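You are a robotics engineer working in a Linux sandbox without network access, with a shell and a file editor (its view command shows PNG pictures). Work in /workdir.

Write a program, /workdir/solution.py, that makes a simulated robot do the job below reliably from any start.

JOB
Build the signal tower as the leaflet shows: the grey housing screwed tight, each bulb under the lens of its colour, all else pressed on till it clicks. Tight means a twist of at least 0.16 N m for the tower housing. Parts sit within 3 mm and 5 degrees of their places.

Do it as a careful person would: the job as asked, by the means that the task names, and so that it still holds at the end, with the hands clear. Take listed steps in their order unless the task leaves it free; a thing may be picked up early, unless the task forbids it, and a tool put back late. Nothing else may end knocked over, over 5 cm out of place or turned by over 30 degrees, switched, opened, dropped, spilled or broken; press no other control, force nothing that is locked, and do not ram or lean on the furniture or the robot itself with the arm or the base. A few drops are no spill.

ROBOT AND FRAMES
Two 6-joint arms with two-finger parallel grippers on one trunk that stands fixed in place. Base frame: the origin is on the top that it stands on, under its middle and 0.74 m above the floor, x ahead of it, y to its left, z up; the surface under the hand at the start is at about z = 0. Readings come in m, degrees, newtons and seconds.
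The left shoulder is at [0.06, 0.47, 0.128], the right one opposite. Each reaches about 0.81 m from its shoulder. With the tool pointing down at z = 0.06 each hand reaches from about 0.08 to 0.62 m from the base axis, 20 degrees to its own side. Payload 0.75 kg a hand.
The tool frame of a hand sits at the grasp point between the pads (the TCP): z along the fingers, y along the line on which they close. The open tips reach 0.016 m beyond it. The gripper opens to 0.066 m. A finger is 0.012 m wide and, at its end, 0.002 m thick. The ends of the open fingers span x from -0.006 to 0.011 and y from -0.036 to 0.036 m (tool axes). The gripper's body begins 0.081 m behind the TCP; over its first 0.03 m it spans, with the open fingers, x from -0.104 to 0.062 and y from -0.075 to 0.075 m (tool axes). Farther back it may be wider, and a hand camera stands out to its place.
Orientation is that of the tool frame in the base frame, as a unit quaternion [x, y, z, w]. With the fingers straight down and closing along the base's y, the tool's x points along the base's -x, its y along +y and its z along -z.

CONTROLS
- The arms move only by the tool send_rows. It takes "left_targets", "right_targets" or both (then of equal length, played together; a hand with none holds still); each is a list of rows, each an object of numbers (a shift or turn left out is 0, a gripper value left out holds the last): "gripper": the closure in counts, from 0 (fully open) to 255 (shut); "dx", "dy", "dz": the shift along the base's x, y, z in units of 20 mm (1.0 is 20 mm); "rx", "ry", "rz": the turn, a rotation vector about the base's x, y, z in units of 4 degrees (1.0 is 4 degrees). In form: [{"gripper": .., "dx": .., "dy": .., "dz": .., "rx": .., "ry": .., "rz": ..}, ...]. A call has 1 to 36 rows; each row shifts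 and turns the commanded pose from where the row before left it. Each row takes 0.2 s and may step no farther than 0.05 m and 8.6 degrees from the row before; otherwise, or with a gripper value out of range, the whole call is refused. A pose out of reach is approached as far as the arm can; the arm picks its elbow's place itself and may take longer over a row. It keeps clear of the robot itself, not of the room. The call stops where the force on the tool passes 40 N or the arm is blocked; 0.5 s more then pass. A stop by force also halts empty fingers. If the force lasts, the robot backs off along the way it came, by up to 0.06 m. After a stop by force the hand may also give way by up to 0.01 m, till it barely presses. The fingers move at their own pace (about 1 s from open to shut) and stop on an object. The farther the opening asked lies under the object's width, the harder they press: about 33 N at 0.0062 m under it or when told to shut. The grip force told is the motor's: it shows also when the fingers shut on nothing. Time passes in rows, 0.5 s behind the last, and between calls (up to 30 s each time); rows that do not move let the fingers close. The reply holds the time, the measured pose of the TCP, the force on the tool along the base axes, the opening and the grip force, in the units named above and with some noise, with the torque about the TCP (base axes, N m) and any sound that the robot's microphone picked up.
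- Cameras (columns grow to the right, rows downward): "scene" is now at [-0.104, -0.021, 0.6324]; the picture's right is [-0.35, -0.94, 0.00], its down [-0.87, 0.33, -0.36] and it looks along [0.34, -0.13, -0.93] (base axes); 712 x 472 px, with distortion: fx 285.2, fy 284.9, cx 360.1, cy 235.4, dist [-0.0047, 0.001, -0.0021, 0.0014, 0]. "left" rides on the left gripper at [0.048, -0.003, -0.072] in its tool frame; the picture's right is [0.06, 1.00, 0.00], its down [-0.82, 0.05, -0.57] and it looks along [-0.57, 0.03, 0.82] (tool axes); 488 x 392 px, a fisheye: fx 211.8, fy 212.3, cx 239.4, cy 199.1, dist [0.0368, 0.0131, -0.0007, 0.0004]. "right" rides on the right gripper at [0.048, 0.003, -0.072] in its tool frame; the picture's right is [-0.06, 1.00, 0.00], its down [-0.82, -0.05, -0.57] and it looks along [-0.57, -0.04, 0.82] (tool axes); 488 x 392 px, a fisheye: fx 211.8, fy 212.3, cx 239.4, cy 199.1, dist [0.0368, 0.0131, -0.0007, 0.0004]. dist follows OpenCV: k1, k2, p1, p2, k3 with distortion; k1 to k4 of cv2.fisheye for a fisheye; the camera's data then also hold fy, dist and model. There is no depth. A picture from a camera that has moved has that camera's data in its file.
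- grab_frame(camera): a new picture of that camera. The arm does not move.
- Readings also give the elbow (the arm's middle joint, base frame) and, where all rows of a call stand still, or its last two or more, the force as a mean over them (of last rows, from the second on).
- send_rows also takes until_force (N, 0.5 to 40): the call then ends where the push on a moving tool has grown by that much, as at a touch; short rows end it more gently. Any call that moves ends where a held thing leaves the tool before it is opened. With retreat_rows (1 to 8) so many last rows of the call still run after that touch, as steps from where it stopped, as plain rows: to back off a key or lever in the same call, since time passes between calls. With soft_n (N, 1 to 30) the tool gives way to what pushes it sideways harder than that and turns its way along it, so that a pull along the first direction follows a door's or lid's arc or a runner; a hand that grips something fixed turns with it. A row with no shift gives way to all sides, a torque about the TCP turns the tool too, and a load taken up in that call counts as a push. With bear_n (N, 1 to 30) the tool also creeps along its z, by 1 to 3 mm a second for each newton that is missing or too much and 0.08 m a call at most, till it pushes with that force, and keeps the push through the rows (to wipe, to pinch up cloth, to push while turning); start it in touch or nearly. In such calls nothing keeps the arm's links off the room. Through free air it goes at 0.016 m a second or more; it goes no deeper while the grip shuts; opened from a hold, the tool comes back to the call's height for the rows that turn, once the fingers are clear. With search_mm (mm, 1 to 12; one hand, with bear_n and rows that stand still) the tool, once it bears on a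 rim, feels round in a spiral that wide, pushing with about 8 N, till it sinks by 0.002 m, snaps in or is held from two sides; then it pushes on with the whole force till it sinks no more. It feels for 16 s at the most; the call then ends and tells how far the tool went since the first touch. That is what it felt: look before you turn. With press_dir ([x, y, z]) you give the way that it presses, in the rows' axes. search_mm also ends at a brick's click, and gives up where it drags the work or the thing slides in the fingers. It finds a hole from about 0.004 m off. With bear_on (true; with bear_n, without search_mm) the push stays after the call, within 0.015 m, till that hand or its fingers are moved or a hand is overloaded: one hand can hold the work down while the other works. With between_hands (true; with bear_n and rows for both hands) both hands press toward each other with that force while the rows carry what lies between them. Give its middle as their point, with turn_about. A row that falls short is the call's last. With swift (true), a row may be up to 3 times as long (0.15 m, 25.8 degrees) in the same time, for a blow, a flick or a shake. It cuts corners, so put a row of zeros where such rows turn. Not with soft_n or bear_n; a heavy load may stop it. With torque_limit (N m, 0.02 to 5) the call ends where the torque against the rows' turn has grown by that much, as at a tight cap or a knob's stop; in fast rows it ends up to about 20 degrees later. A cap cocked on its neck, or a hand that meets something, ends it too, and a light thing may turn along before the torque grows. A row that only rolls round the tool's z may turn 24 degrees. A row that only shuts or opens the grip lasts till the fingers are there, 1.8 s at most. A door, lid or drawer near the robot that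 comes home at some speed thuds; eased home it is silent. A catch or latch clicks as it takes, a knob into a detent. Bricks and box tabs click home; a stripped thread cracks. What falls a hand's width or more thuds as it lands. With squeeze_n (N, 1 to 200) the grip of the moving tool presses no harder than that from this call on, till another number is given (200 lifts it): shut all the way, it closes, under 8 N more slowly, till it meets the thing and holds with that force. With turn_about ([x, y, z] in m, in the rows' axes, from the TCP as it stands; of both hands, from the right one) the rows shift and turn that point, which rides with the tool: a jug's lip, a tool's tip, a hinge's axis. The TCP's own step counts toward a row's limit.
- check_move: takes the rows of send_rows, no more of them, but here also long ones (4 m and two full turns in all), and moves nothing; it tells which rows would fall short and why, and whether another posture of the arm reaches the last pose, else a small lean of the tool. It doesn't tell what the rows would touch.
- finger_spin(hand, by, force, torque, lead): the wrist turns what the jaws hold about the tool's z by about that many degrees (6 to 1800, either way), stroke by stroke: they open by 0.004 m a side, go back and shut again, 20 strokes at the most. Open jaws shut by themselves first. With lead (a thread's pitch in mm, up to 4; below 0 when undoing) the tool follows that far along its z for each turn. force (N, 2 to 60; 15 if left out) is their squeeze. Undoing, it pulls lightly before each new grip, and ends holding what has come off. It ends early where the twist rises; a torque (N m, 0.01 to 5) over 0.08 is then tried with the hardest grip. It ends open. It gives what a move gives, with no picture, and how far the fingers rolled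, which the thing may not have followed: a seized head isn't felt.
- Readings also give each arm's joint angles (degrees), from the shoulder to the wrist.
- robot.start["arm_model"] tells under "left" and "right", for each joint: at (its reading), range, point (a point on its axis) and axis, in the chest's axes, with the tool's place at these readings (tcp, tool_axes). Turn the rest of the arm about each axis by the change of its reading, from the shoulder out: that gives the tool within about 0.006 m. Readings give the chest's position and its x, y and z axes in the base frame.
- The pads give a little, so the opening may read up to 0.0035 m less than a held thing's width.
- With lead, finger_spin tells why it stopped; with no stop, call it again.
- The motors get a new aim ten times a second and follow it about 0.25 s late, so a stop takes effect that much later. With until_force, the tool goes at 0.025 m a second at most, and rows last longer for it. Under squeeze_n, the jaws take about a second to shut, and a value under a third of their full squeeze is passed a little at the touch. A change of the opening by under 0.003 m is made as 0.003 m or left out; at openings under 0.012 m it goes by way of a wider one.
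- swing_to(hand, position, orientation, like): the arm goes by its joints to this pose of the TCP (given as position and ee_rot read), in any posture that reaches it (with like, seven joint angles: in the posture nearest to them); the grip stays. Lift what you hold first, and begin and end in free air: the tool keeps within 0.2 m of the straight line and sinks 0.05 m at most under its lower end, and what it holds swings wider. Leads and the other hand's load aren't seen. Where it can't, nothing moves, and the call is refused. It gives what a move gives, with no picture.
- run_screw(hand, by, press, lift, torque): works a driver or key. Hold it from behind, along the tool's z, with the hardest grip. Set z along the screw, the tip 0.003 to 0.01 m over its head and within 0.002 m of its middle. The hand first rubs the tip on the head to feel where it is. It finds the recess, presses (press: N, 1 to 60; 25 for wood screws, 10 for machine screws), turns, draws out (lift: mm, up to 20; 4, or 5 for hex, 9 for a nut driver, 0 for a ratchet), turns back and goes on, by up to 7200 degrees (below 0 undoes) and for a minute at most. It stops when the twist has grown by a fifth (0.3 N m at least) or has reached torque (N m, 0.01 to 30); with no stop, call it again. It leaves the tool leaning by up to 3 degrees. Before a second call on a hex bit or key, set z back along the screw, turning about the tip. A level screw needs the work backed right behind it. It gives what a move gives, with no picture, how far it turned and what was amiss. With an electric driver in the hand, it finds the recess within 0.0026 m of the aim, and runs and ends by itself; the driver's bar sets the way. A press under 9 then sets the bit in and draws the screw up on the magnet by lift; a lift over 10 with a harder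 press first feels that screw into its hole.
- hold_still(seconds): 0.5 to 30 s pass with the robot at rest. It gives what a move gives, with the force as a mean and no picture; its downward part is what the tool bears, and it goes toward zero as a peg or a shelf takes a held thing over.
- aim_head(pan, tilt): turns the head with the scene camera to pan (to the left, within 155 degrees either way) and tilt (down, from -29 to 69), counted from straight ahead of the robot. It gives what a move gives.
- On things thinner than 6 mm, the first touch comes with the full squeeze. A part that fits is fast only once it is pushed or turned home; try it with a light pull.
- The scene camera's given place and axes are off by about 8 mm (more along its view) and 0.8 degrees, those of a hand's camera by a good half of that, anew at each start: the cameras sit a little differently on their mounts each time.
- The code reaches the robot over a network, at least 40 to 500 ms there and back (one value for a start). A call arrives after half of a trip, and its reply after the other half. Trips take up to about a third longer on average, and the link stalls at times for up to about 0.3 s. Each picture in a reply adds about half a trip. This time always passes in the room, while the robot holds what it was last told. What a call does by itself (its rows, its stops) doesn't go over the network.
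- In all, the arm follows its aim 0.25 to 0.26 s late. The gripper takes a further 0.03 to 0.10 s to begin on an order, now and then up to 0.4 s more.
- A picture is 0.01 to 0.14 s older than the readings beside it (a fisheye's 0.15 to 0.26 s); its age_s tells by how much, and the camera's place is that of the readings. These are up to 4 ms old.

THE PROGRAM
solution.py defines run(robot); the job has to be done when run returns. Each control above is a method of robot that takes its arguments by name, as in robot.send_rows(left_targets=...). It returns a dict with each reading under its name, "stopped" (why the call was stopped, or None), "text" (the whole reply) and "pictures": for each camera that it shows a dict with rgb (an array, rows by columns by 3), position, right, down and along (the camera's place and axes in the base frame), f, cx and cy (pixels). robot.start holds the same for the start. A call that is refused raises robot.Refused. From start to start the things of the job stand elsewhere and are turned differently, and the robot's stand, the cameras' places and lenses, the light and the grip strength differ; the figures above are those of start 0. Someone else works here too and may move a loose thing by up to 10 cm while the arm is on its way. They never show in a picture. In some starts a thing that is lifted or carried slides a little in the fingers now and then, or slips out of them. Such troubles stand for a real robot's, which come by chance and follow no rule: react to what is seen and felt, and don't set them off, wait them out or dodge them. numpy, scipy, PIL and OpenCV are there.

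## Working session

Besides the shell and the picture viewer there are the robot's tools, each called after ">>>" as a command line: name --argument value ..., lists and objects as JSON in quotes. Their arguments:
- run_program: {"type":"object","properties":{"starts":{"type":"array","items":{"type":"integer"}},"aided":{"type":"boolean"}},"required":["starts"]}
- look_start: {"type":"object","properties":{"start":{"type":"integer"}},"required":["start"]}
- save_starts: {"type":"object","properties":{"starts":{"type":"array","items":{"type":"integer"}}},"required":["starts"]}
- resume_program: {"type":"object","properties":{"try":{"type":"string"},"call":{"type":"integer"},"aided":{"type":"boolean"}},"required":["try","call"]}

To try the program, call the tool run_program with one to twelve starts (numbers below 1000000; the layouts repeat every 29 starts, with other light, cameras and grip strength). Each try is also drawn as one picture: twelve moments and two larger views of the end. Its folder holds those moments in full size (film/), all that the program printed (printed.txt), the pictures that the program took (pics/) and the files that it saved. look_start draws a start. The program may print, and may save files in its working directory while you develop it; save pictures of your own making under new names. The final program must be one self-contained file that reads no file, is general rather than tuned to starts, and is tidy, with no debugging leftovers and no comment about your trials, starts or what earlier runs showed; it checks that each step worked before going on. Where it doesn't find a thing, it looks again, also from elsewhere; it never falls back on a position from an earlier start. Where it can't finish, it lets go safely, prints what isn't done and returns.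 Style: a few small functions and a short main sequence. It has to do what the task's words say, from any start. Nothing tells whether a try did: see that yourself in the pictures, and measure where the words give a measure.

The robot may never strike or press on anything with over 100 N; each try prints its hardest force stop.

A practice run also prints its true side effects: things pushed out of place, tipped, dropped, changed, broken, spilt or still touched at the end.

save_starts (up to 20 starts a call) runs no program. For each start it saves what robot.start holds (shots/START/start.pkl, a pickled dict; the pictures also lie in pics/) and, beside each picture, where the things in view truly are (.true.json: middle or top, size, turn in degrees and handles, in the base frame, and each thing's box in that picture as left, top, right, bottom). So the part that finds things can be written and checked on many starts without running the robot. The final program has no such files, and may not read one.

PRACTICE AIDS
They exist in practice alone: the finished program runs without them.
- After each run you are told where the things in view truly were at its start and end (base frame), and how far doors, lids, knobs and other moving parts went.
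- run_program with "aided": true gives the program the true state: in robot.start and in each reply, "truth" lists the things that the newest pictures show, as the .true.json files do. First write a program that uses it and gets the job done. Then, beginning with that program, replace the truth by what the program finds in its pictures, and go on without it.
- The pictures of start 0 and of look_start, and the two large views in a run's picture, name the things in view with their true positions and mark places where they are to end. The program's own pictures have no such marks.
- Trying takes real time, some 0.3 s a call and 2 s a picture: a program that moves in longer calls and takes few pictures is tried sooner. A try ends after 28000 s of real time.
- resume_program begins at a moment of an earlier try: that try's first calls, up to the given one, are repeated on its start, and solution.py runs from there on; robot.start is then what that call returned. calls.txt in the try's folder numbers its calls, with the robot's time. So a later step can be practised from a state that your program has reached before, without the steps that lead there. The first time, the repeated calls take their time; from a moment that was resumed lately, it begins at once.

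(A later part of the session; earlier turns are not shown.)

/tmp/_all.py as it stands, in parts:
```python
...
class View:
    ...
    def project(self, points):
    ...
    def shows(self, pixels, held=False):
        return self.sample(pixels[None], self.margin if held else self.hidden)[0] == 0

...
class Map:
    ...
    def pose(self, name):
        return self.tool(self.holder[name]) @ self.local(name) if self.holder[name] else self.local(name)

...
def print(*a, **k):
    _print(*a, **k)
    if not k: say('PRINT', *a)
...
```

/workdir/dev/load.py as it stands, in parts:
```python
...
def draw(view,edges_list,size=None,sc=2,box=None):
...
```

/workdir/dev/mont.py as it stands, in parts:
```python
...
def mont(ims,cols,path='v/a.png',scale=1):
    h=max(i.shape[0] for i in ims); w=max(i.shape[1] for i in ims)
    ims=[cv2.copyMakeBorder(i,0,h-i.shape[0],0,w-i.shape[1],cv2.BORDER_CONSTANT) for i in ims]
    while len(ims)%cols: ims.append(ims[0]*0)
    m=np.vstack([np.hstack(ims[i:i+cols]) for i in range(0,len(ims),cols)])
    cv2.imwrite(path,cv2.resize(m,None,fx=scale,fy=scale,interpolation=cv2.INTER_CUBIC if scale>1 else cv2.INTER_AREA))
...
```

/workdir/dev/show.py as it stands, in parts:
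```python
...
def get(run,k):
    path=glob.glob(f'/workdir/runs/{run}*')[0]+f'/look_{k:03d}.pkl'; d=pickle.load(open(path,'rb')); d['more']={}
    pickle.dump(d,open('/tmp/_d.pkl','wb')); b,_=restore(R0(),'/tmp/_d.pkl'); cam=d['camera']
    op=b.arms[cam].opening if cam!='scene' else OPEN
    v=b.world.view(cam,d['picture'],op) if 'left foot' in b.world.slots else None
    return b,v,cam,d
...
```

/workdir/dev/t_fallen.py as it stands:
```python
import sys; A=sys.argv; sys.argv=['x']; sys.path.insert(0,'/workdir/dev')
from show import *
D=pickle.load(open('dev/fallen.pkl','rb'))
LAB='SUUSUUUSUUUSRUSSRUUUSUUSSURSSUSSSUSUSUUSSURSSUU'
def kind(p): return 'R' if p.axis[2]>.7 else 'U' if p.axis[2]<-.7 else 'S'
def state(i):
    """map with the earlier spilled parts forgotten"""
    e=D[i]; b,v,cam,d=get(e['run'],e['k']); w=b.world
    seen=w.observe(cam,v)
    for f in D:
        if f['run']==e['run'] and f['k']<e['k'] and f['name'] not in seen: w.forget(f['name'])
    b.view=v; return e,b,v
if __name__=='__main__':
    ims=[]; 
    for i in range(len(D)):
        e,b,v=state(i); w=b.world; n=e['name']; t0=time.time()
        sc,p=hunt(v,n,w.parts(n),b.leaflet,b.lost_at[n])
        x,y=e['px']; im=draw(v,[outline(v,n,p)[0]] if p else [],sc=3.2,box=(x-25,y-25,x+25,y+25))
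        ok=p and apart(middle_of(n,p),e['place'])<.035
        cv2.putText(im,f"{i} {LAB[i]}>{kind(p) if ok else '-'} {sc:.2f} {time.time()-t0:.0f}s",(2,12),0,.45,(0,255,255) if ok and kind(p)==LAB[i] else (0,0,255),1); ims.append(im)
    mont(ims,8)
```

View /workdir/v/a.png

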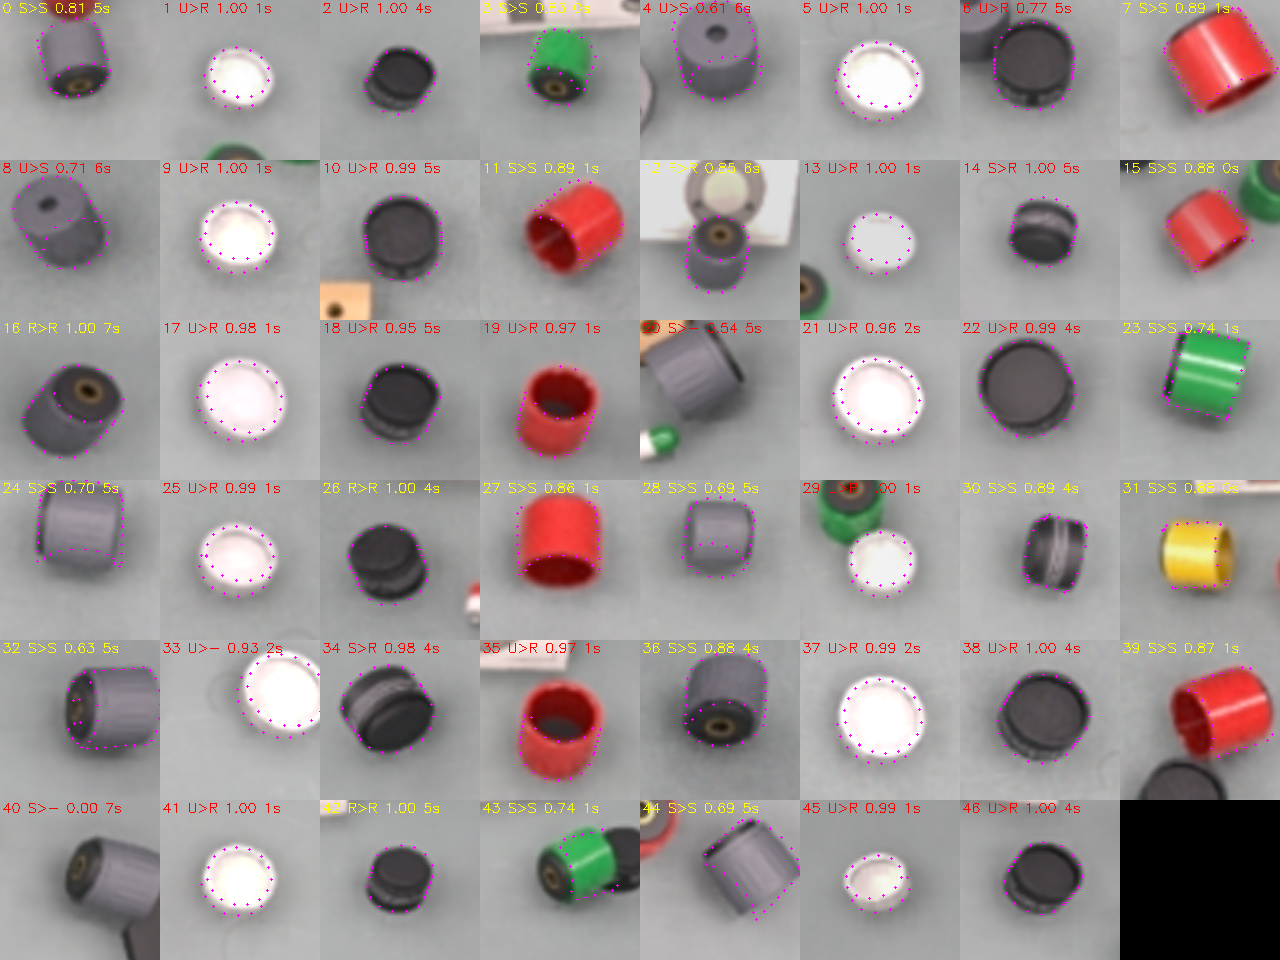

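```bash
cd /workdir && cat > dev/v_hands.py <<'EOF'
import sys; sys.path.insert(0,'/workdir/dev')
from t_fallen import *
ims=[]
for i in eval(A[1]):
    e=D[i]
    for k in e['hands']:
        b,v,cam,d=get(e['run'],k); c=e['place']; u=v.project(c); dist=np.linalg.norm(c-v.pose.p)
        if dist<.3 and v.shows(u[None])[0]:
            r=.045*v.focal[0]/dist; im=draw(v,[],sc=90/r,box=(u[0]-r,u[1]-r,u[0]+r,u[1]+r)); cv2.putText(im,f"{i}{LAB[i]} {k} {dist*100:.0f}cm",(2,12),0,.45,(0,255,255)); ims.append(im)
mont(ims[:48],8); print(len(ims))
EOF
python3 dev/v_hands.py "[i for i in range(47) if D[i]['name'] in ('cover','buzzer')]"; cp v/a.png v/b.png;  python3 dev/v_hands.py "[i for i in range(47) if D[i]['name'] not in ('cover','buzzer')]"
```

```text
70
65
```

View /workdir/v/b.png

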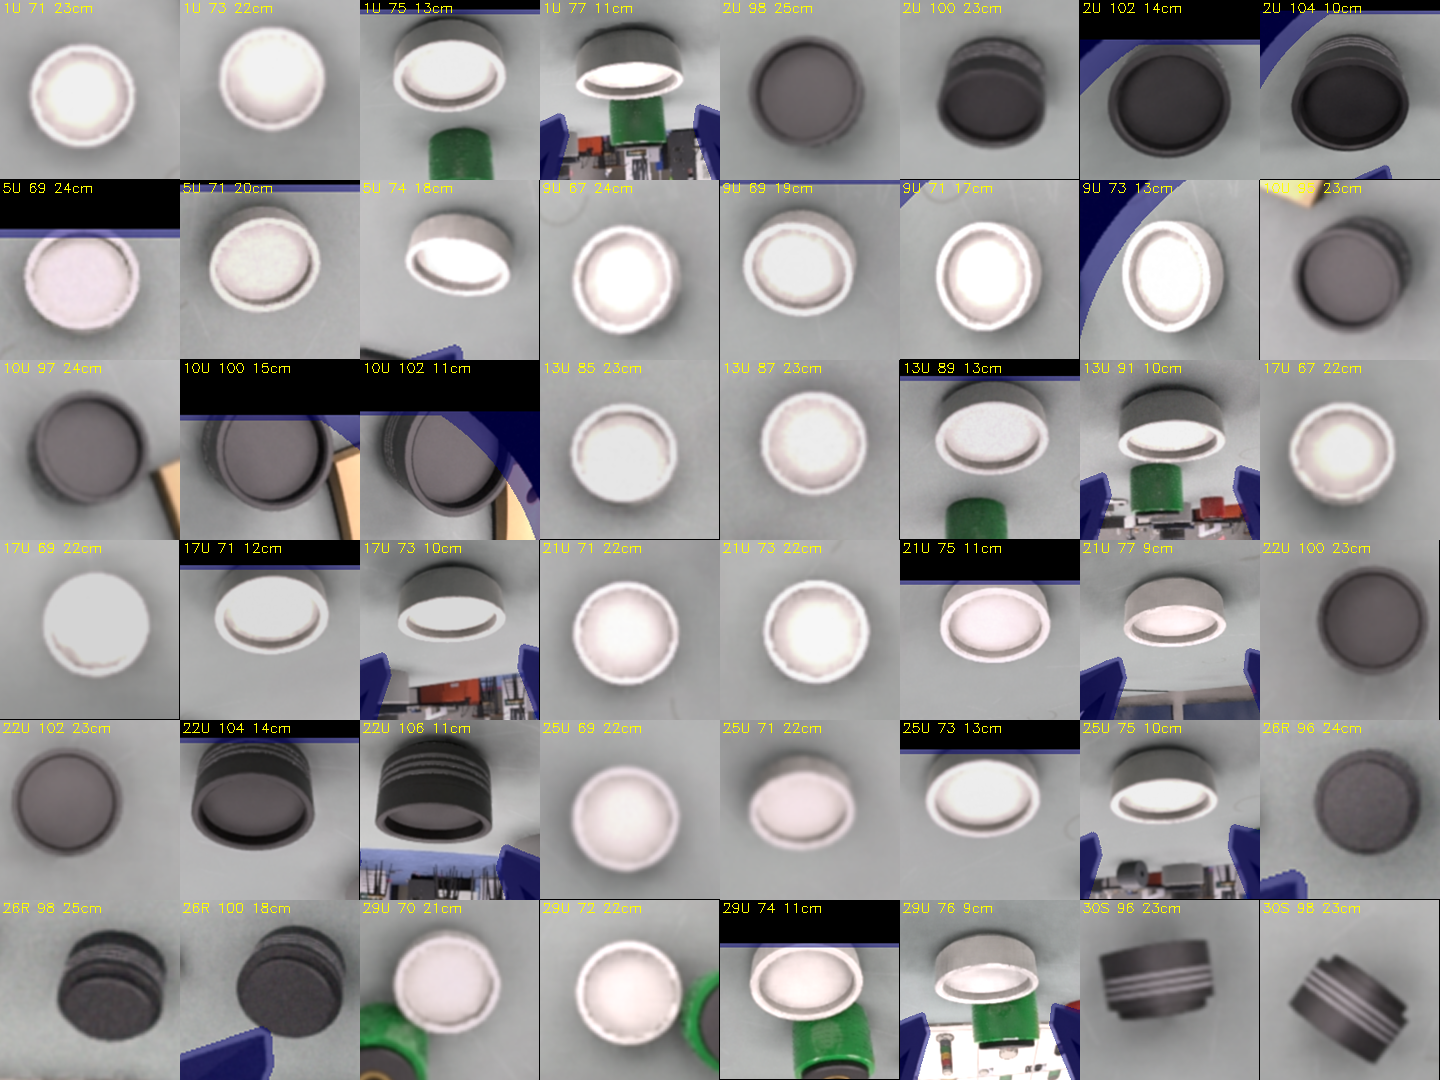

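View /workdir/v/a.png

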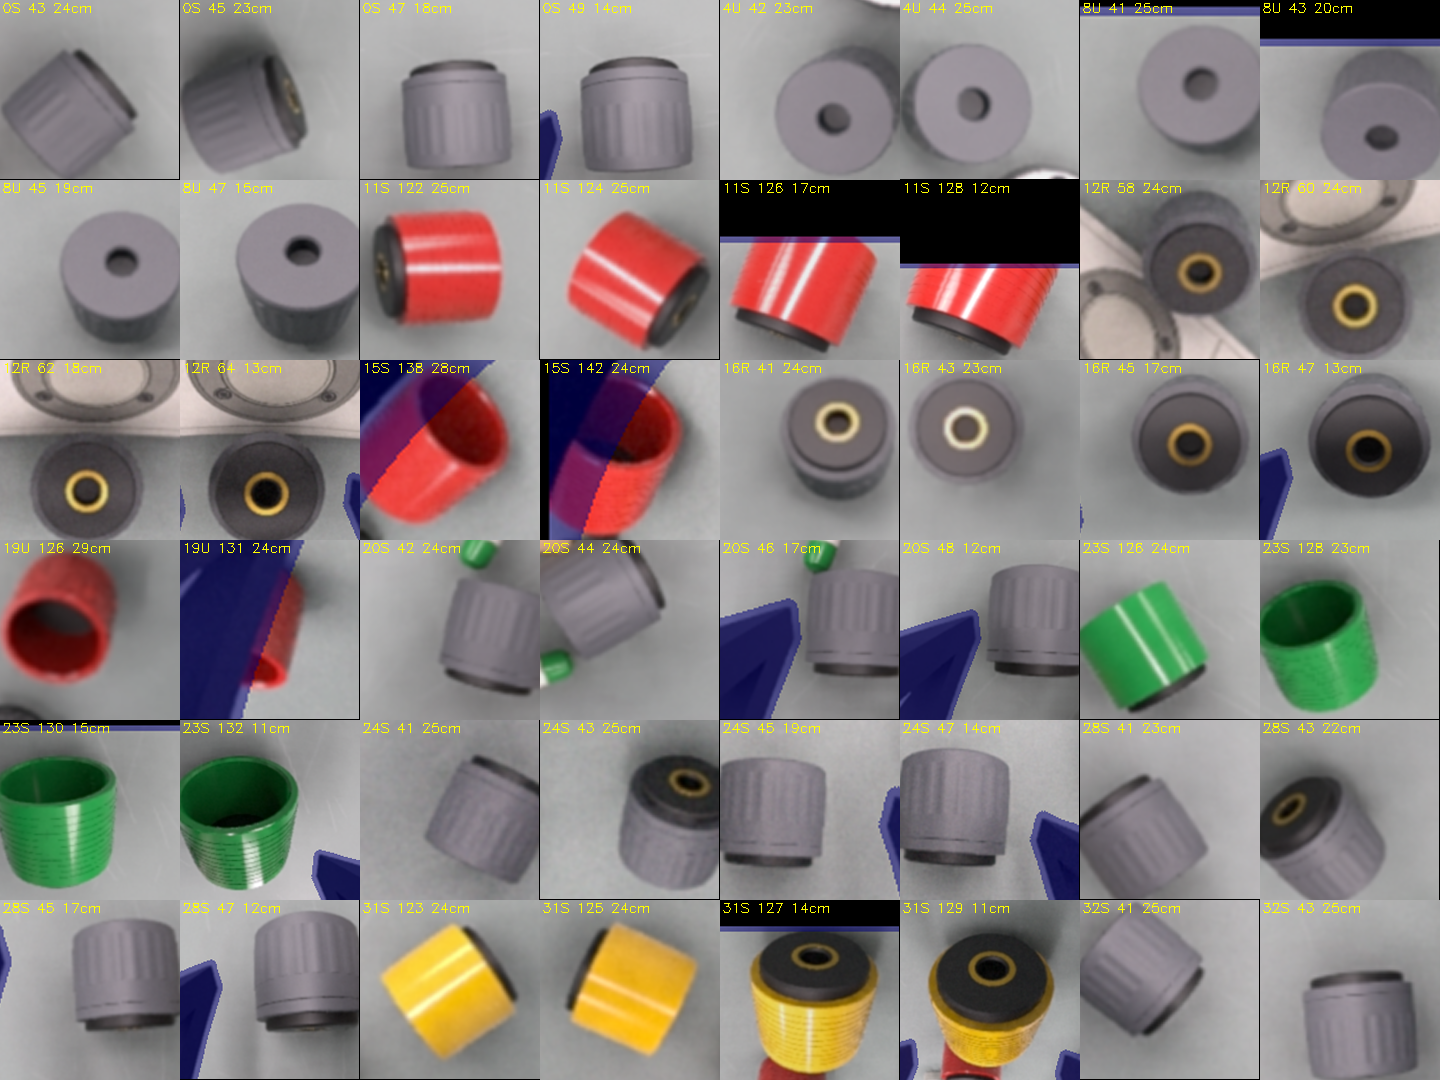

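```bash
cd /workdir && wc -l src/*.py && cat mk.sh && ls dev && ls runs | tail -5
```

```text
  164 src/a_base.py
  301 src/b_vision.py
   91 src/c_kinematics.py
  254 src/d_map.py
  139 src/e_survey.py
  252 src/f_plan.py
  240 src/g_arm.py
  163 src/h_bench.py
  358 src/i_job.py
 1962 total
#!/bin/bash
cd /workdir; cat src/[a-z]_*.py "$@" > solution.py; python3 -m py_compile solution.py && wc -l solution.py
an1.py
an2.py
blk.py
cov.py
cov2.py
cov3.py
e1.py
e2.py
e3.py
e4.py
e5.py
e6.py
e7.py
e8.py
e9.py
ev.py
fallen.pkl
fallen.py
fin.py
final_059.py
final_061.py
final_063.py
fing.py
fit0.py
fit1.py
geo.py
geo2.py
kin0.py
layouts.pkl
lib0.py
load.py
mont.py
nw.py
o.sh
plot.py
pops.py
pops2.py
q.py
replay.py
s.sh
show.py
snaps.py
src_059
src_061
src_before_tally
stuck_1.pkl
stuck_2.pkl
stuck_3.pkl
t_cal.py
t_cover.py
t_crop.py
t_ekf.py
t_ends.py
t_fallen.py
t_find.py
t_flip.py
t_gap.py
t_gap2.py
t_gap3.py
t_hue.py
t_k.py
t_kin.py
t_lag.py
t_leaf.py
t_light.py
t_log.py
t_log2.py
t_log3.py
t_map.py
t_mount.py
t_moved.py
t_over.py
t_plan.py
t_rand.py
t_raw.py
t_raw2.py
t_resid.py
t_scatter.py
t_side.py
t_slip.py
t_small.py
t_stiff.py
t_stuck.py
t_survey.py
t_third.py
t_tight.py
t_tight2.py
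t_tight3.py
t_tight4.py
t_var.py
t_zoom.py
tail.py
v_false.py
v_hands.py
verify.py
x1.py
x10.py
x11.py
x11h.py
x12.py
x12h.py
x13.py
x14.py
x2.py
x3.py
x4.py
x5.py
x6.py
x7.py
x8.py
x9.py
064_start2171
064_start2172
064_start2173
064_start2174
064_start2175
```

```bash
cd /workdir && cat src/a_*.py src/b_*.py
```

```text
"""Builds the signal tower: housing, three bulbs under their lenses, buzzer, cover.

The head camera finds the parts. Each hand camera calibrates its own arm against the fingers and
the things on the table, and then guides every grasp and every fit. Lengths are in metres and
angles in radians, except in the tables of shapes, which are in millimetres.
"""
import itertools
import re
from collections import Counter, namedtuple
from contextlib import suppress
from functools import cache, cached_property

import cv2
import numpy as np
from scipy.spatial.transform import Rotation

MM = 0.001
DEG = np.pi / 180
UP = np.array([0.0, 0.0, 1.0])


class Trouble(Exception):
    """A step did not work."""


class Moved(Trouble):
    """A part is not where it was last seen."""


# ---------------------------------------------------------------- geometry

def unit(v):
    return v / (np.linalg.norm(v, axis=-1, keepdims=True) + 1e-12)


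def turn(vector):
    return cv2.Rodrigues(np.array(vector, float))[0]


def turn_vector(matrix):
    return Rotation.from_matrix(matrix).as_rotvec()


def bearing(v):
    return np.arctan2(v[1], v[0])


def apart(a, b):
    """Distance over the table."""
    return np.hypot(a[0] - b[0], a[1] - b[1])


def grid(*axes):
    return np.stack(np.meshgrid(*axes), -1).reshape(-1, len(axes))


class Pose:
    """A place p and the axes R; pose @ x carries a pose or points into the outer frame."""

    def __init__(self, p=(0, 0, 0), R=np.eye(3)):
        self.p, self.R = np.array(p, float), np.array(R, float)

    def __matmul__(self, other):
        if isinstance(other, Pose):
            return Pose(self @ other.p, self.R @ other.R)
        return np.asarray(other) @ self.R.T + self.p

    @property
    def inv(self):
        return Pose(-self.p @ self.R, self.R.T)

    @property
    def axis(self):
        return self.R[:, 2]

    def moved(self, shift, rotation=(0, 0, 0)):
        return Pose(self.p + shift, turn(rotation) @ self.R)

    def step_to(self, other):
        return np.r_[other.p - self.p, turn_vector(other.R @ self.R.T)]

    def toward(self, other, share):
        step = self.step_to(other) * share
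        return self.moved(step[:3], step[3:])


# ---------------------------------------------------------------- the parts

# Colours are relative to that of the table top.
COLOURS = {
    "table": (1.0, 1.0, 1.0), "red": (1.15, 0.25, 0.25), "green": (0.2, 0.7, 0.3),
    "yellow": (1.3, 0.95, 0.2), "grey": (0.52, 0.48, 0.53), "black": (0.37, 0.33, 0.35),
    "brass": (0.9, 0.6, 0.25), "white": (1.45, 1.3, 1.35), "ivory": (1.16, 1.02, 1.04),
    "steel": (1.1, 1.03, 1.08), "wood": (1.45, 1.08, 0.75),
}

# A cylinder about the part's axis or about (x, y); a ball where low equals high.
Solid = namedtuple("Solid", "colour radius low high x y light", defaults=(0, 0, 1))


def hollow(colour, low):
    """The open underside of a part, which shows as a shaded disc."""
    return Solid(colour, 21, low - 0.1, low, light=0.6)


def module_shape(colour):
    return [Solid(colour, 25, 0.5, 39.8), Solid("black", 21, 39.8, 44.3), hollow(colour, 0.5),
            Solid("brass", 8.85, 44.9, 45), Solid("black", 6.1, 45, 45.1)]


def bulb_shape(colour):
    return [Solid("steel", 5, 0.1, 7), Solid("table", 7.95, 7, 7.2), Solid("white", 8, 7.2, 18.8),
            Solid(colour, 7.9, 18.8, 26.5), Solid(colour, 7.9, 26.5, 26.5)]


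SHAPES = {
    "base": [Solid("steel", 40, 0, 7), Solid("steel", 11, 7, 22), Solid("steel", 6, 22, 30)]
            + [Solid("black", 4.8, 8, 11, 31 * np.cos(a), 31 * np.sin(a))
               for a in np.arange(3) * 120 * DEG],
    "housing": module_shape("grey"),
    "buzzer": [Solid("black", 24.9, 0.2, 25.7), Solid("black", 21, 25.7, 30.3), hollow("black", 0.2)],
    "cover": [Solid("ivory", 25, 1.5, 14.2), Solid("ivory", 23, 14.2, 16.5), Solid("white", 23, 16.5, 16.6),
              Solid("white", 25, 1.4, 1.5), Solid("white", 21, 1.3, 1.4, light=0.9)],
}
SIGNALS = ("green", "yellow", "red")
for _colour in SIGNALS:
    SHAPES[_colour + " lens"] = module_shape(_colour)
    SHAPES[_colour + " bulb"] = bulb_shape(_colour)


def kind_of(name):
    return name.split()[-1]


def is_bulb(name):
    return kind_of(name) == "bulb"


@cache
def height_of(name):
    return max(s.high + s.radius * (s.low == s.high) for s in SHAPES[name]) * MM


@cache
def radius_of(name):
    return max(s.radius for s in SHAPES[name]) * MM


def middle_of(name, pose):
    return pose.p + pose.axis * height_of(name) / 2


def standing(place):
    return Pose([place[0], place[1], 0])


def turned_over(name, pose):
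    return pose @ Pose(UP * height_of(name), np.diag([1, -1, -1]))


def lying(name, place, heading):
    """The part on its side, with its middle over place and its top end toward heading."""
    R = turn(UP * heading) @ turn([0, np.pi / 2, 0])
    return Pose([place[0], place[1], radius_of(name)] - R[:, 2] * height_of(name) / 2, R)


# ---------------------------------------------------------------- pictures

# Outline of one finger as its camera sees it (tool axes, y from the pad): outer edge, tip, inner.
FINGER_EDGE = np.array([[17.2, 21.9, -31], [8, 0.6, 16.2], [-1.5, -0.1, 14.5],
                        [-26.7, 6.9, -54]]) * MM
FINGER_ROOT = np.array([[-30, 12, -75], [30, 45, -72], [34, 27, -42], [24, 26, -31]]) * MM

Edges = namedtuple("Edges", "points pixels normals contrast colours", defaults=(None, None))


def camera_pose(picture):
    axes = np.array([picture["right"], picture["down"], picture["along"]]).T
    return Pose(picture["position"], Rotation.from_matrix(axes).as_matrix())


def finger_points(points, side, opening):
    return points * [1, side, 1] + [0, side * opening / 2, 0]


def tint(rgb):
    """A colour in terms that count its hue for more than its brightness."""
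    grey = np.mean(rgb, axis=-1, keepdims=True)
    return np.concatenate([(rgb - grey) / (grey + 0.3), 0.3 * grey], axis=-1)


class View:
    """A picture, with colours relative to the table top, and the pose of its camera."""

    def __init__(self, camera, picture, pose):
        self.camera, self.pose = camera, pose
        self.focal = np.array([picture["f"], picture["fy"]])
        self.centre = np.array([picture["cx"], picture["cy"]])
        self.dist = np.array(picture["dist"], float)
        self.fisheye = picture["model"] == "fisheye"
        rgb = picture["rgb"].astype(np.float32)
        self.hidden = np.ones(rgb.shape[:2], np.uint8)
        self.hidden[4:-4, 4:-4] = 0
        if self.fisheye:
            rows, columns = np.indices(self.hidden.shape)
            self.hidden[np.hypot(columns - self.centre[0], rows - self.centre[1]) > 235] = 1
        self.margin = self.hidden.copy()
        image = rgb / self.table_colour(rgb)
        overexposed = np.clip((rgb - 236) / 12, 0, 1)
        image += overexposed * (image.max(-1, keepdims=True) - image)
        self.image = cv2.GaussianBlur(image, (0, 0), 0.6)

    def table_colour(self, rgb):
        pixels = grid(np.arange(8, rgb.shape[1], 8.0), np.arange(8, rgb.shape[0], 8.0))
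        spots = self.on_plane(pixels, 0)
        colours = self.sample(pixels[None], rgb)[0]
        good = (spots[:, 0] > -0.05) & (spots[:, 0] < 0.45) & (abs(spots[:, 1]) < 0.55)
        good &= self.shows(pixels) & (colours[:, 1] > 90)
        good &= np.ptp(colours, axis=1) < 0.3 * colours[:, 1]
        return np.median(colours[good] if good.sum() > 20 else colours, axis=0) + 1

    def project(self, points):
        x, y, z = np.moveaxis((points - self.pose.p) @ self.pose.R, -1, 0)
        k = self.dist
        if self.fisheye:
            r = np.hypot(x, y) + 1e-12
            angle = np.arctan2(r, z)
            gain = angle * np.polyval([k[3], k[2], k[1], k[0], 1], angle ** 2) / r
            return np.stack([x * gain, y * gain], -1) * self.focal + self.centre
        x, y = x / np.maximum(z, 0.01), y / np.maximum(z, 0.01)
        rr = x * x + y * y
        gain = np.polyval([k[4], k[1], k[0], 1], rr)
        u = x * gain + 2 * k[2] * x * y + k[3] * (rr + 2 * x * x)
        v = y * gain + 2 * k[3] * x * y + k[2] * (rr + 2 * y * y)
        return np.stack([u, v], -1) * self.focal + self.centre

    def rays(self, pixels):
        flat = ((np.reshape(pixels, (-1, 1, 2)) - self.centre) / self.focal).astype(float)
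        undistort = cv2.fisheye.undistortPoints if self.fisheye else cv2.undistortPoints
        flat = undistort(flat, np.eye(3), self.dist).reshape(-1, 2)
        return unit(np.c_[flat, np.ones(len(flat))]) @ self.pose.R.T

    def on_plane(self, pixels, height):
        rays = self.rays(pixels)
        return self.pose.p + rays * (self.pose.p[2] - height) / np.maximum(-rays[:, 2:], 1e-3)

    def sample(self, pixels, image=None):
        pixels = np.clip(pixels, -1000, 3000).astype(np.float32)
        return cv2.remap(self.image if image is None else image, pixels[..., 0], pixels[..., 1],
                         cv2.INTER_LINEAR, borderMode=cv2.BORDER_REPLICATE)

    def shows(self, pixels, held=False):
        return self.sample(pixels[None], self.margin if held else self.hidden)[0] == 0

    def hide_fingers(self, tool, opening):
        corners = np.vstack([FINGER_EDGE, FINGER_ROOT, FINGER_EDGE[:1]])
        ring = np.vstack([np.linspace(a, b, 8) for a, b in zip(corners, corners[1:])])
        for side in (-1, 1):
            pixels = self.project(tool @ finger_points(ring, side, opening))
            polygon = [np.round(pixels).astype(np.int32)]
            cv2.fillPoly(self.hidden, polygon, 1)
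            cv2.polylines(self.hidden, polygon, True, 1, 7)
        self.hidden[int(self.project(tool @ [-0.03, 0, -0.06])[1]):] = 1

    def hide_balls(self, centres, radii):
        sizes = 1.2 * radii * self.focal[0] / np.linalg.norm(centres - self.pose.p, axis=1)
        for pixel, size in zip(self.project(centres).clip(-9999, 9999), sizes):
            cv2.circle(self.hidden, pixel.astype(int).tolist(), int(size), 1, -1)

    @cached_property
    def nearest_colour(self):
        known = tint(np.float32(list(COLOURS.values())))
        return (tint(self.image) @ known.T - (known ** 2).sum(1) / 2).argmax(-1)

    def mask_of(self, *colours):
        """The pixels that are nearest to one of these colours."""
        mask = np.isin(self.nearest_colour, [list(COLOURS).index(c) for c in colours])
        return (mask & (self.hidden == 0)).astype(np.uint8)


def contour(solid, eye, spacing):
    """Points and tangents on the lines that may bound a solid as seen from eye."""
    middle = np.array([solid.x, solid.y, solid.low], float)
    angles = np.linspace(0, 2 * np.pi, max(12, int(6.3 * solid.radius / spacing)), endpoint=False)
    sight = eye - middle
    if solid.low == solid.high:
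        first = unit(np.cross(sight, [0.3, 0.5, 0.1]))
        out = np.c_[np.cos(angles), np.sin(angles)] @ [first, np.cross(unit(sight), first)]
        slant = solid.radius / np.linalg.norm(sight)
        points = middle + solid.radius * (out * np.sqrt(1 - slant ** 2) + unit(sight) * slant)
        return points, np.cross(unit(sight), out)
    out = np.c_[np.cos(angles), np.sin(angles), 0 * angles]
    length = solid.high - solid.low
    levels = [0, length] if length > 1 else [length]
    points = [middle + solid.radius * out + UP * level for level in levels]
    tangents = [np.cross(UP, out)] * len(levels)
    if length > 1 and np.hypot(*sight[:2]) > 1.05 * solid.radius:
        levels = np.linspace(0, length, int(length / spacing) + 3)[1:-1, None]
        for side in (-1, 1):
            a = bearing(sight) + side * np.arccos(solid.radius / np.hypot(*sight[:2]))
            points.append(middle + solid.radius * np.array([np.cos(a), np.sin(a), 0]) + UP * levels)
            tangents.append(UP + 0 * levels)
    return np.vstack(points), np.vstack(tangents)


def depth_of_hit(solid, eye, rays):
    """How far each ray goes from eye till it meets the solid."""
    start = eye - [solid.x, solid.y, solid.low]
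    ball = solid.low == solid.high
    axes = slice(0, 3 if ball else 2)
    a = (rays[:, axes] ** 2).sum(1) + 1e-12
    b = rays[:, axes] @ start[axes]
    square = b * b - a * (start[axes] @ start[axes] - solid.radius ** 2)
    enter, leave = (-b - np.sqrt(abs(square))) / a, (-b + np.sqrt(abs(square))) / a
    if not ball:
        ends = (np.array([[0], [solid.high - solid.low]]) - start[2]) / (rays[:, 2] + 1e-12)
        enter, leave = np.maximum(enter, ends.min(0)), np.minimum(leave, ends.max(0))
    return np.where((square > 0) & (enter < leave) & (enter > 0), enter, np.inf)


def in_line(eye, name, pose, other, where):
    """Whether the other part may hide this one, or show behind it."""
    def cone(thing, at):
        sight = middle_of(thing, at) - eye
        size = np.hypot(radius_of(thing), height_of(thing) / 2)
        return unit(sight), np.arcsin(min(1, size / np.linalg.norm(sight)))
    (a, width), (b, other_width) = cone(name, pose), cone(other, where)
    return a @ b > np.cos(width + other_width)


def outline(view, name, pose, others=(), spacing=4, held=False):
    """The plain edges that a part should show among others (name, pose), and their share in view.

    A held part shows before the fingers, in any light: its edges have no expected contrast."""
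    eye = view.pose.p
    pixel = np.linalg.norm(middle_of(name, pose) - eye) / view.focal[0]
    pieces = [contour(s, pose.inv @ eye / MM, spacing * pixel / MM) for s in SHAPES[name]]
    owner = np.repeat(np.arange(len(pieces)), [len(p) for p, _ in pieces])
    points = pose @ (np.vstack([p for p, _ in pieces]) * MM)
    across = unit(np.cross(np.vstack([t for _, t in pieces]) @ pose.R.T, points - eye))
    asides = np.array([0.3 * MM, -0.3 * MM, 1.9 * pixel, -1.9 * pixel])
    rays = unit((points + across * asides[:, None, None]).reshape(-1, 3) - eye)
    depths, colours = [], []
    for thing, where in [(name, pose), *(o for o in others if in_line(eye, name, pose, *o))]:
        for solid in SHAPES[thing]:
            depths.append(depth_of_hit(solid, where.inv @ eye / MM, rays @ where.R) * MM)
            colours.append(np.multiply(COLOURS[solid.colour], solid.light))
    depths = np.array(depths + [np.full(len(rays), 9.0)])
    hit, depth = depths.argmin(0).reshape(4, -1), depths.min(0).reshape(4, -1)
    shades = np.array(colours + [(9, 9, 9) if held else COLOURS["table"]])[hit]
    flip, index = (hit[0] == owner).astype(int), np.arange(len(points))
    contrast = shades[1 - flip, index] - shades[flip, index]
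    good = (hit[1 - flip, index] == owner) & (np.linalg.norm(contrast, axis=1) > 0.155)
    good &= depth[flip, index] > np.linalg.norm(points - eye, axis=1) - 4 * MM
    good &= (abs(shades[:2] - shades[2:]) < 0.2).all((0, 2))
    pixels = view.project(points)
    normals = unit(view.project(points + across * (1 - 2 * flip[:, None]) * 1e-4) - pixels)
    shown = good & view.shows(pixels, held)
    edges = Edges(*(a[shown] for a in (points, pixels, normals, contrast, shades[1 - flip, index])))
    return edges._replace(contrast=None) if held else edges, shown.sum() / (good.sum() + 1)


def finger_outline(view, tool, opening):
    points, outward = [], []
    for side in (-1, 1):
        corners = tool @ finger_points(FINGER_EDGE, side, opening)
        for k, shares in enumerate([np.linspace(0.1, 0.95, 14), [0.3, 0.5, 0.7],
                                    np.linspace(0.04, 0.6, 14)]):
            along = corners[k + 1] - corners[k]
            points.append(corners[k] + np.outer(shares, along))
            outward.append(side * unit(np.cross(points[-1] - view.pose.p, along)))
    points, outward = np.vstack(points), np.vstack(outward)
    pixels = view.project(points)
    normals, black = unit(view.project(points + outward * 1e-4) - pixels), COLOURS["black"] + 0 * points
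    return Edges(points, pixels, normals, black - COLOURS["table"], black)


def edge_strength(edges, inner, outer):
    """The change of colour (points by sets by 3) as a share of the expected one; hue counts most.

    A faint edge may show either way round, as the light falls."""
    if edges.contrast is None:
        return np.linalg.norm(inner - outer, axis=-1) / (inner + outer + 0.25).mean(-1) * 2.2
    weights = edges.contrast - 0.75 * edges.contrast.mean(1, keepdims=True)
    weights /= (weights * edges.contrast).sum(1, keepdims=True)
    strength = np.einsum("psc,pc->ps", inner - outer, weights)
    return np.where(np.linalg.norm(edges.contrast, axis=1, keepdims=True) < 0.25, abs(strength), strength)


def has_own_hue(edges, inner):
    """Whether a lens or bulb shows its own colour rather than one of the other two, for each set."""
    signals = np.array([COLOURS[colour] for colour in SIGNALS])
    hues = unit(signals - signals.mean(1, keepdims=True))
    for k, signal in enumerate(signals):
        own = (edges.colours == signal).all(1)
        if own.sum() > 3:
            return (inner[own].mean(0) @ hues.T).argmax(1) == k
    return True


def match(view, edges, pixels, reach=1.5):
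    """How well the picture shows the edges at each set of pixels (points by sets by 2), up to 1."""
    aside = edges.normals[:, None] * reach
    inner, outer = view.sample(pixels - aside), view.sample(pixels + aside)
    return np.clip(edge_strength(edges, inner, outer) / 0.5, -0.3, 1).mean(0) * has_own_hue(edges, inner)


def colour_match(view, edges):
    """The share of the edges that have about the right colour on their inner side."""
    seen = view.sample((edges.pixels - 2 * edges.normals)[None])[0]
    return np.mean(np.linalg.norm(tint(seen) - tint(edges.colours), axis=1) < 0.3)


def search(view, name, pose, span, others=(), scales=(1,), least_shown=0.35):
    """The best score and pose of a part within span pixels of where pose shows it."""
    steps = np.arange(-span, span + 0.1, 1.5 if view.fisheye else 1.0)
    shifts = grid(steps, steps)
    best = (0.0, pose)
    sight = middle_of(name, pose) - view.pose.p
    for scale in scales:
        trial = pose.moved(sight * (scale - 1))
        edges, shown = outline(view, name, trial, others, 5 if view.fisheye else 2.5)
        if shown < least_shown or len(edges.points) < 10:
            continue
        scores = match(view, edges, edges.pixels[:, None] + shifts)
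        if scores.max() > best[0]:
            ray = view.rays(view.project(view.pose.p + sight) + shifts[scores.argmax()])[0]
            best = (scores.max(), pose.moved(ray * np.linalg.norm(sight) * scale - sight))
    return best


def measure(view, edges, reach):
    """How far along its normal each edge really lies, in pixels, and how clear it is."""
    def peak(values, index):
        before, at, after = (values[np.arange(len(index)), index + k] for k in (-1, 0, 1))
        bend = np.minimum(before - 2 * at + after, -1e-9)
        return np.clip(0.25 * (before - after) / bend, -0.3, 0.3), at

    def profile(steps):
        return view.sample(edges.pixels[:, None] + edges.normals[:, None] * steps[..., None])

    steps = np.arange(-reach - 1.5, reach + 1.6, 0.5)
    colours = profile(steps[None])
    drop, steps = edge_strength(edges, colours[:, :-4], colours[:, 4:]), steps[2:-2]
    inner = drop[:, 1:-1]
    merit = np.sqrt(np.clip(inner, 0, 1)) * np.exp(-0.5 * (steps[1:-1] / reach) ** 2)
    merit *= (inner >= drop[:, 2:]) & (inner > drop[:, :-2])
    index = merit.argmax(1) + 1
    rest, strength = peak(drop, index)
    offsets = steps[index] + rest
    clear = np.clip((strength - 0.08) / 0.2, 0, 1) * (merit.max(1) > 0)
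    if reach <= 2:
        steps = np.arange(-2, 2.1, 0.5)
        colours = profile(offsets[:, None] + steps)
        change = np.linalg.norm(colours[:, 2:] - colours[:, :-2], axis=2)
        index = change[:, 1:-1].argmax(1) + 1
        offsets = offsets + steps[index + 1] + peak(change, index)[0]
    return offsets, clear


def sensitivity(view, edges):
    """Pixels that each edge moves along its normal for a shift and a turn about the origin."""
    slope = np.stack([((view.project(edges.points + e * 1e-5) - edges.pixels) * edges.normals).sum(1)
                      for e in np.eye(3)], 1) / 1e-5
    return np.c_[slope, np.cross(edges.points, slope)]
```

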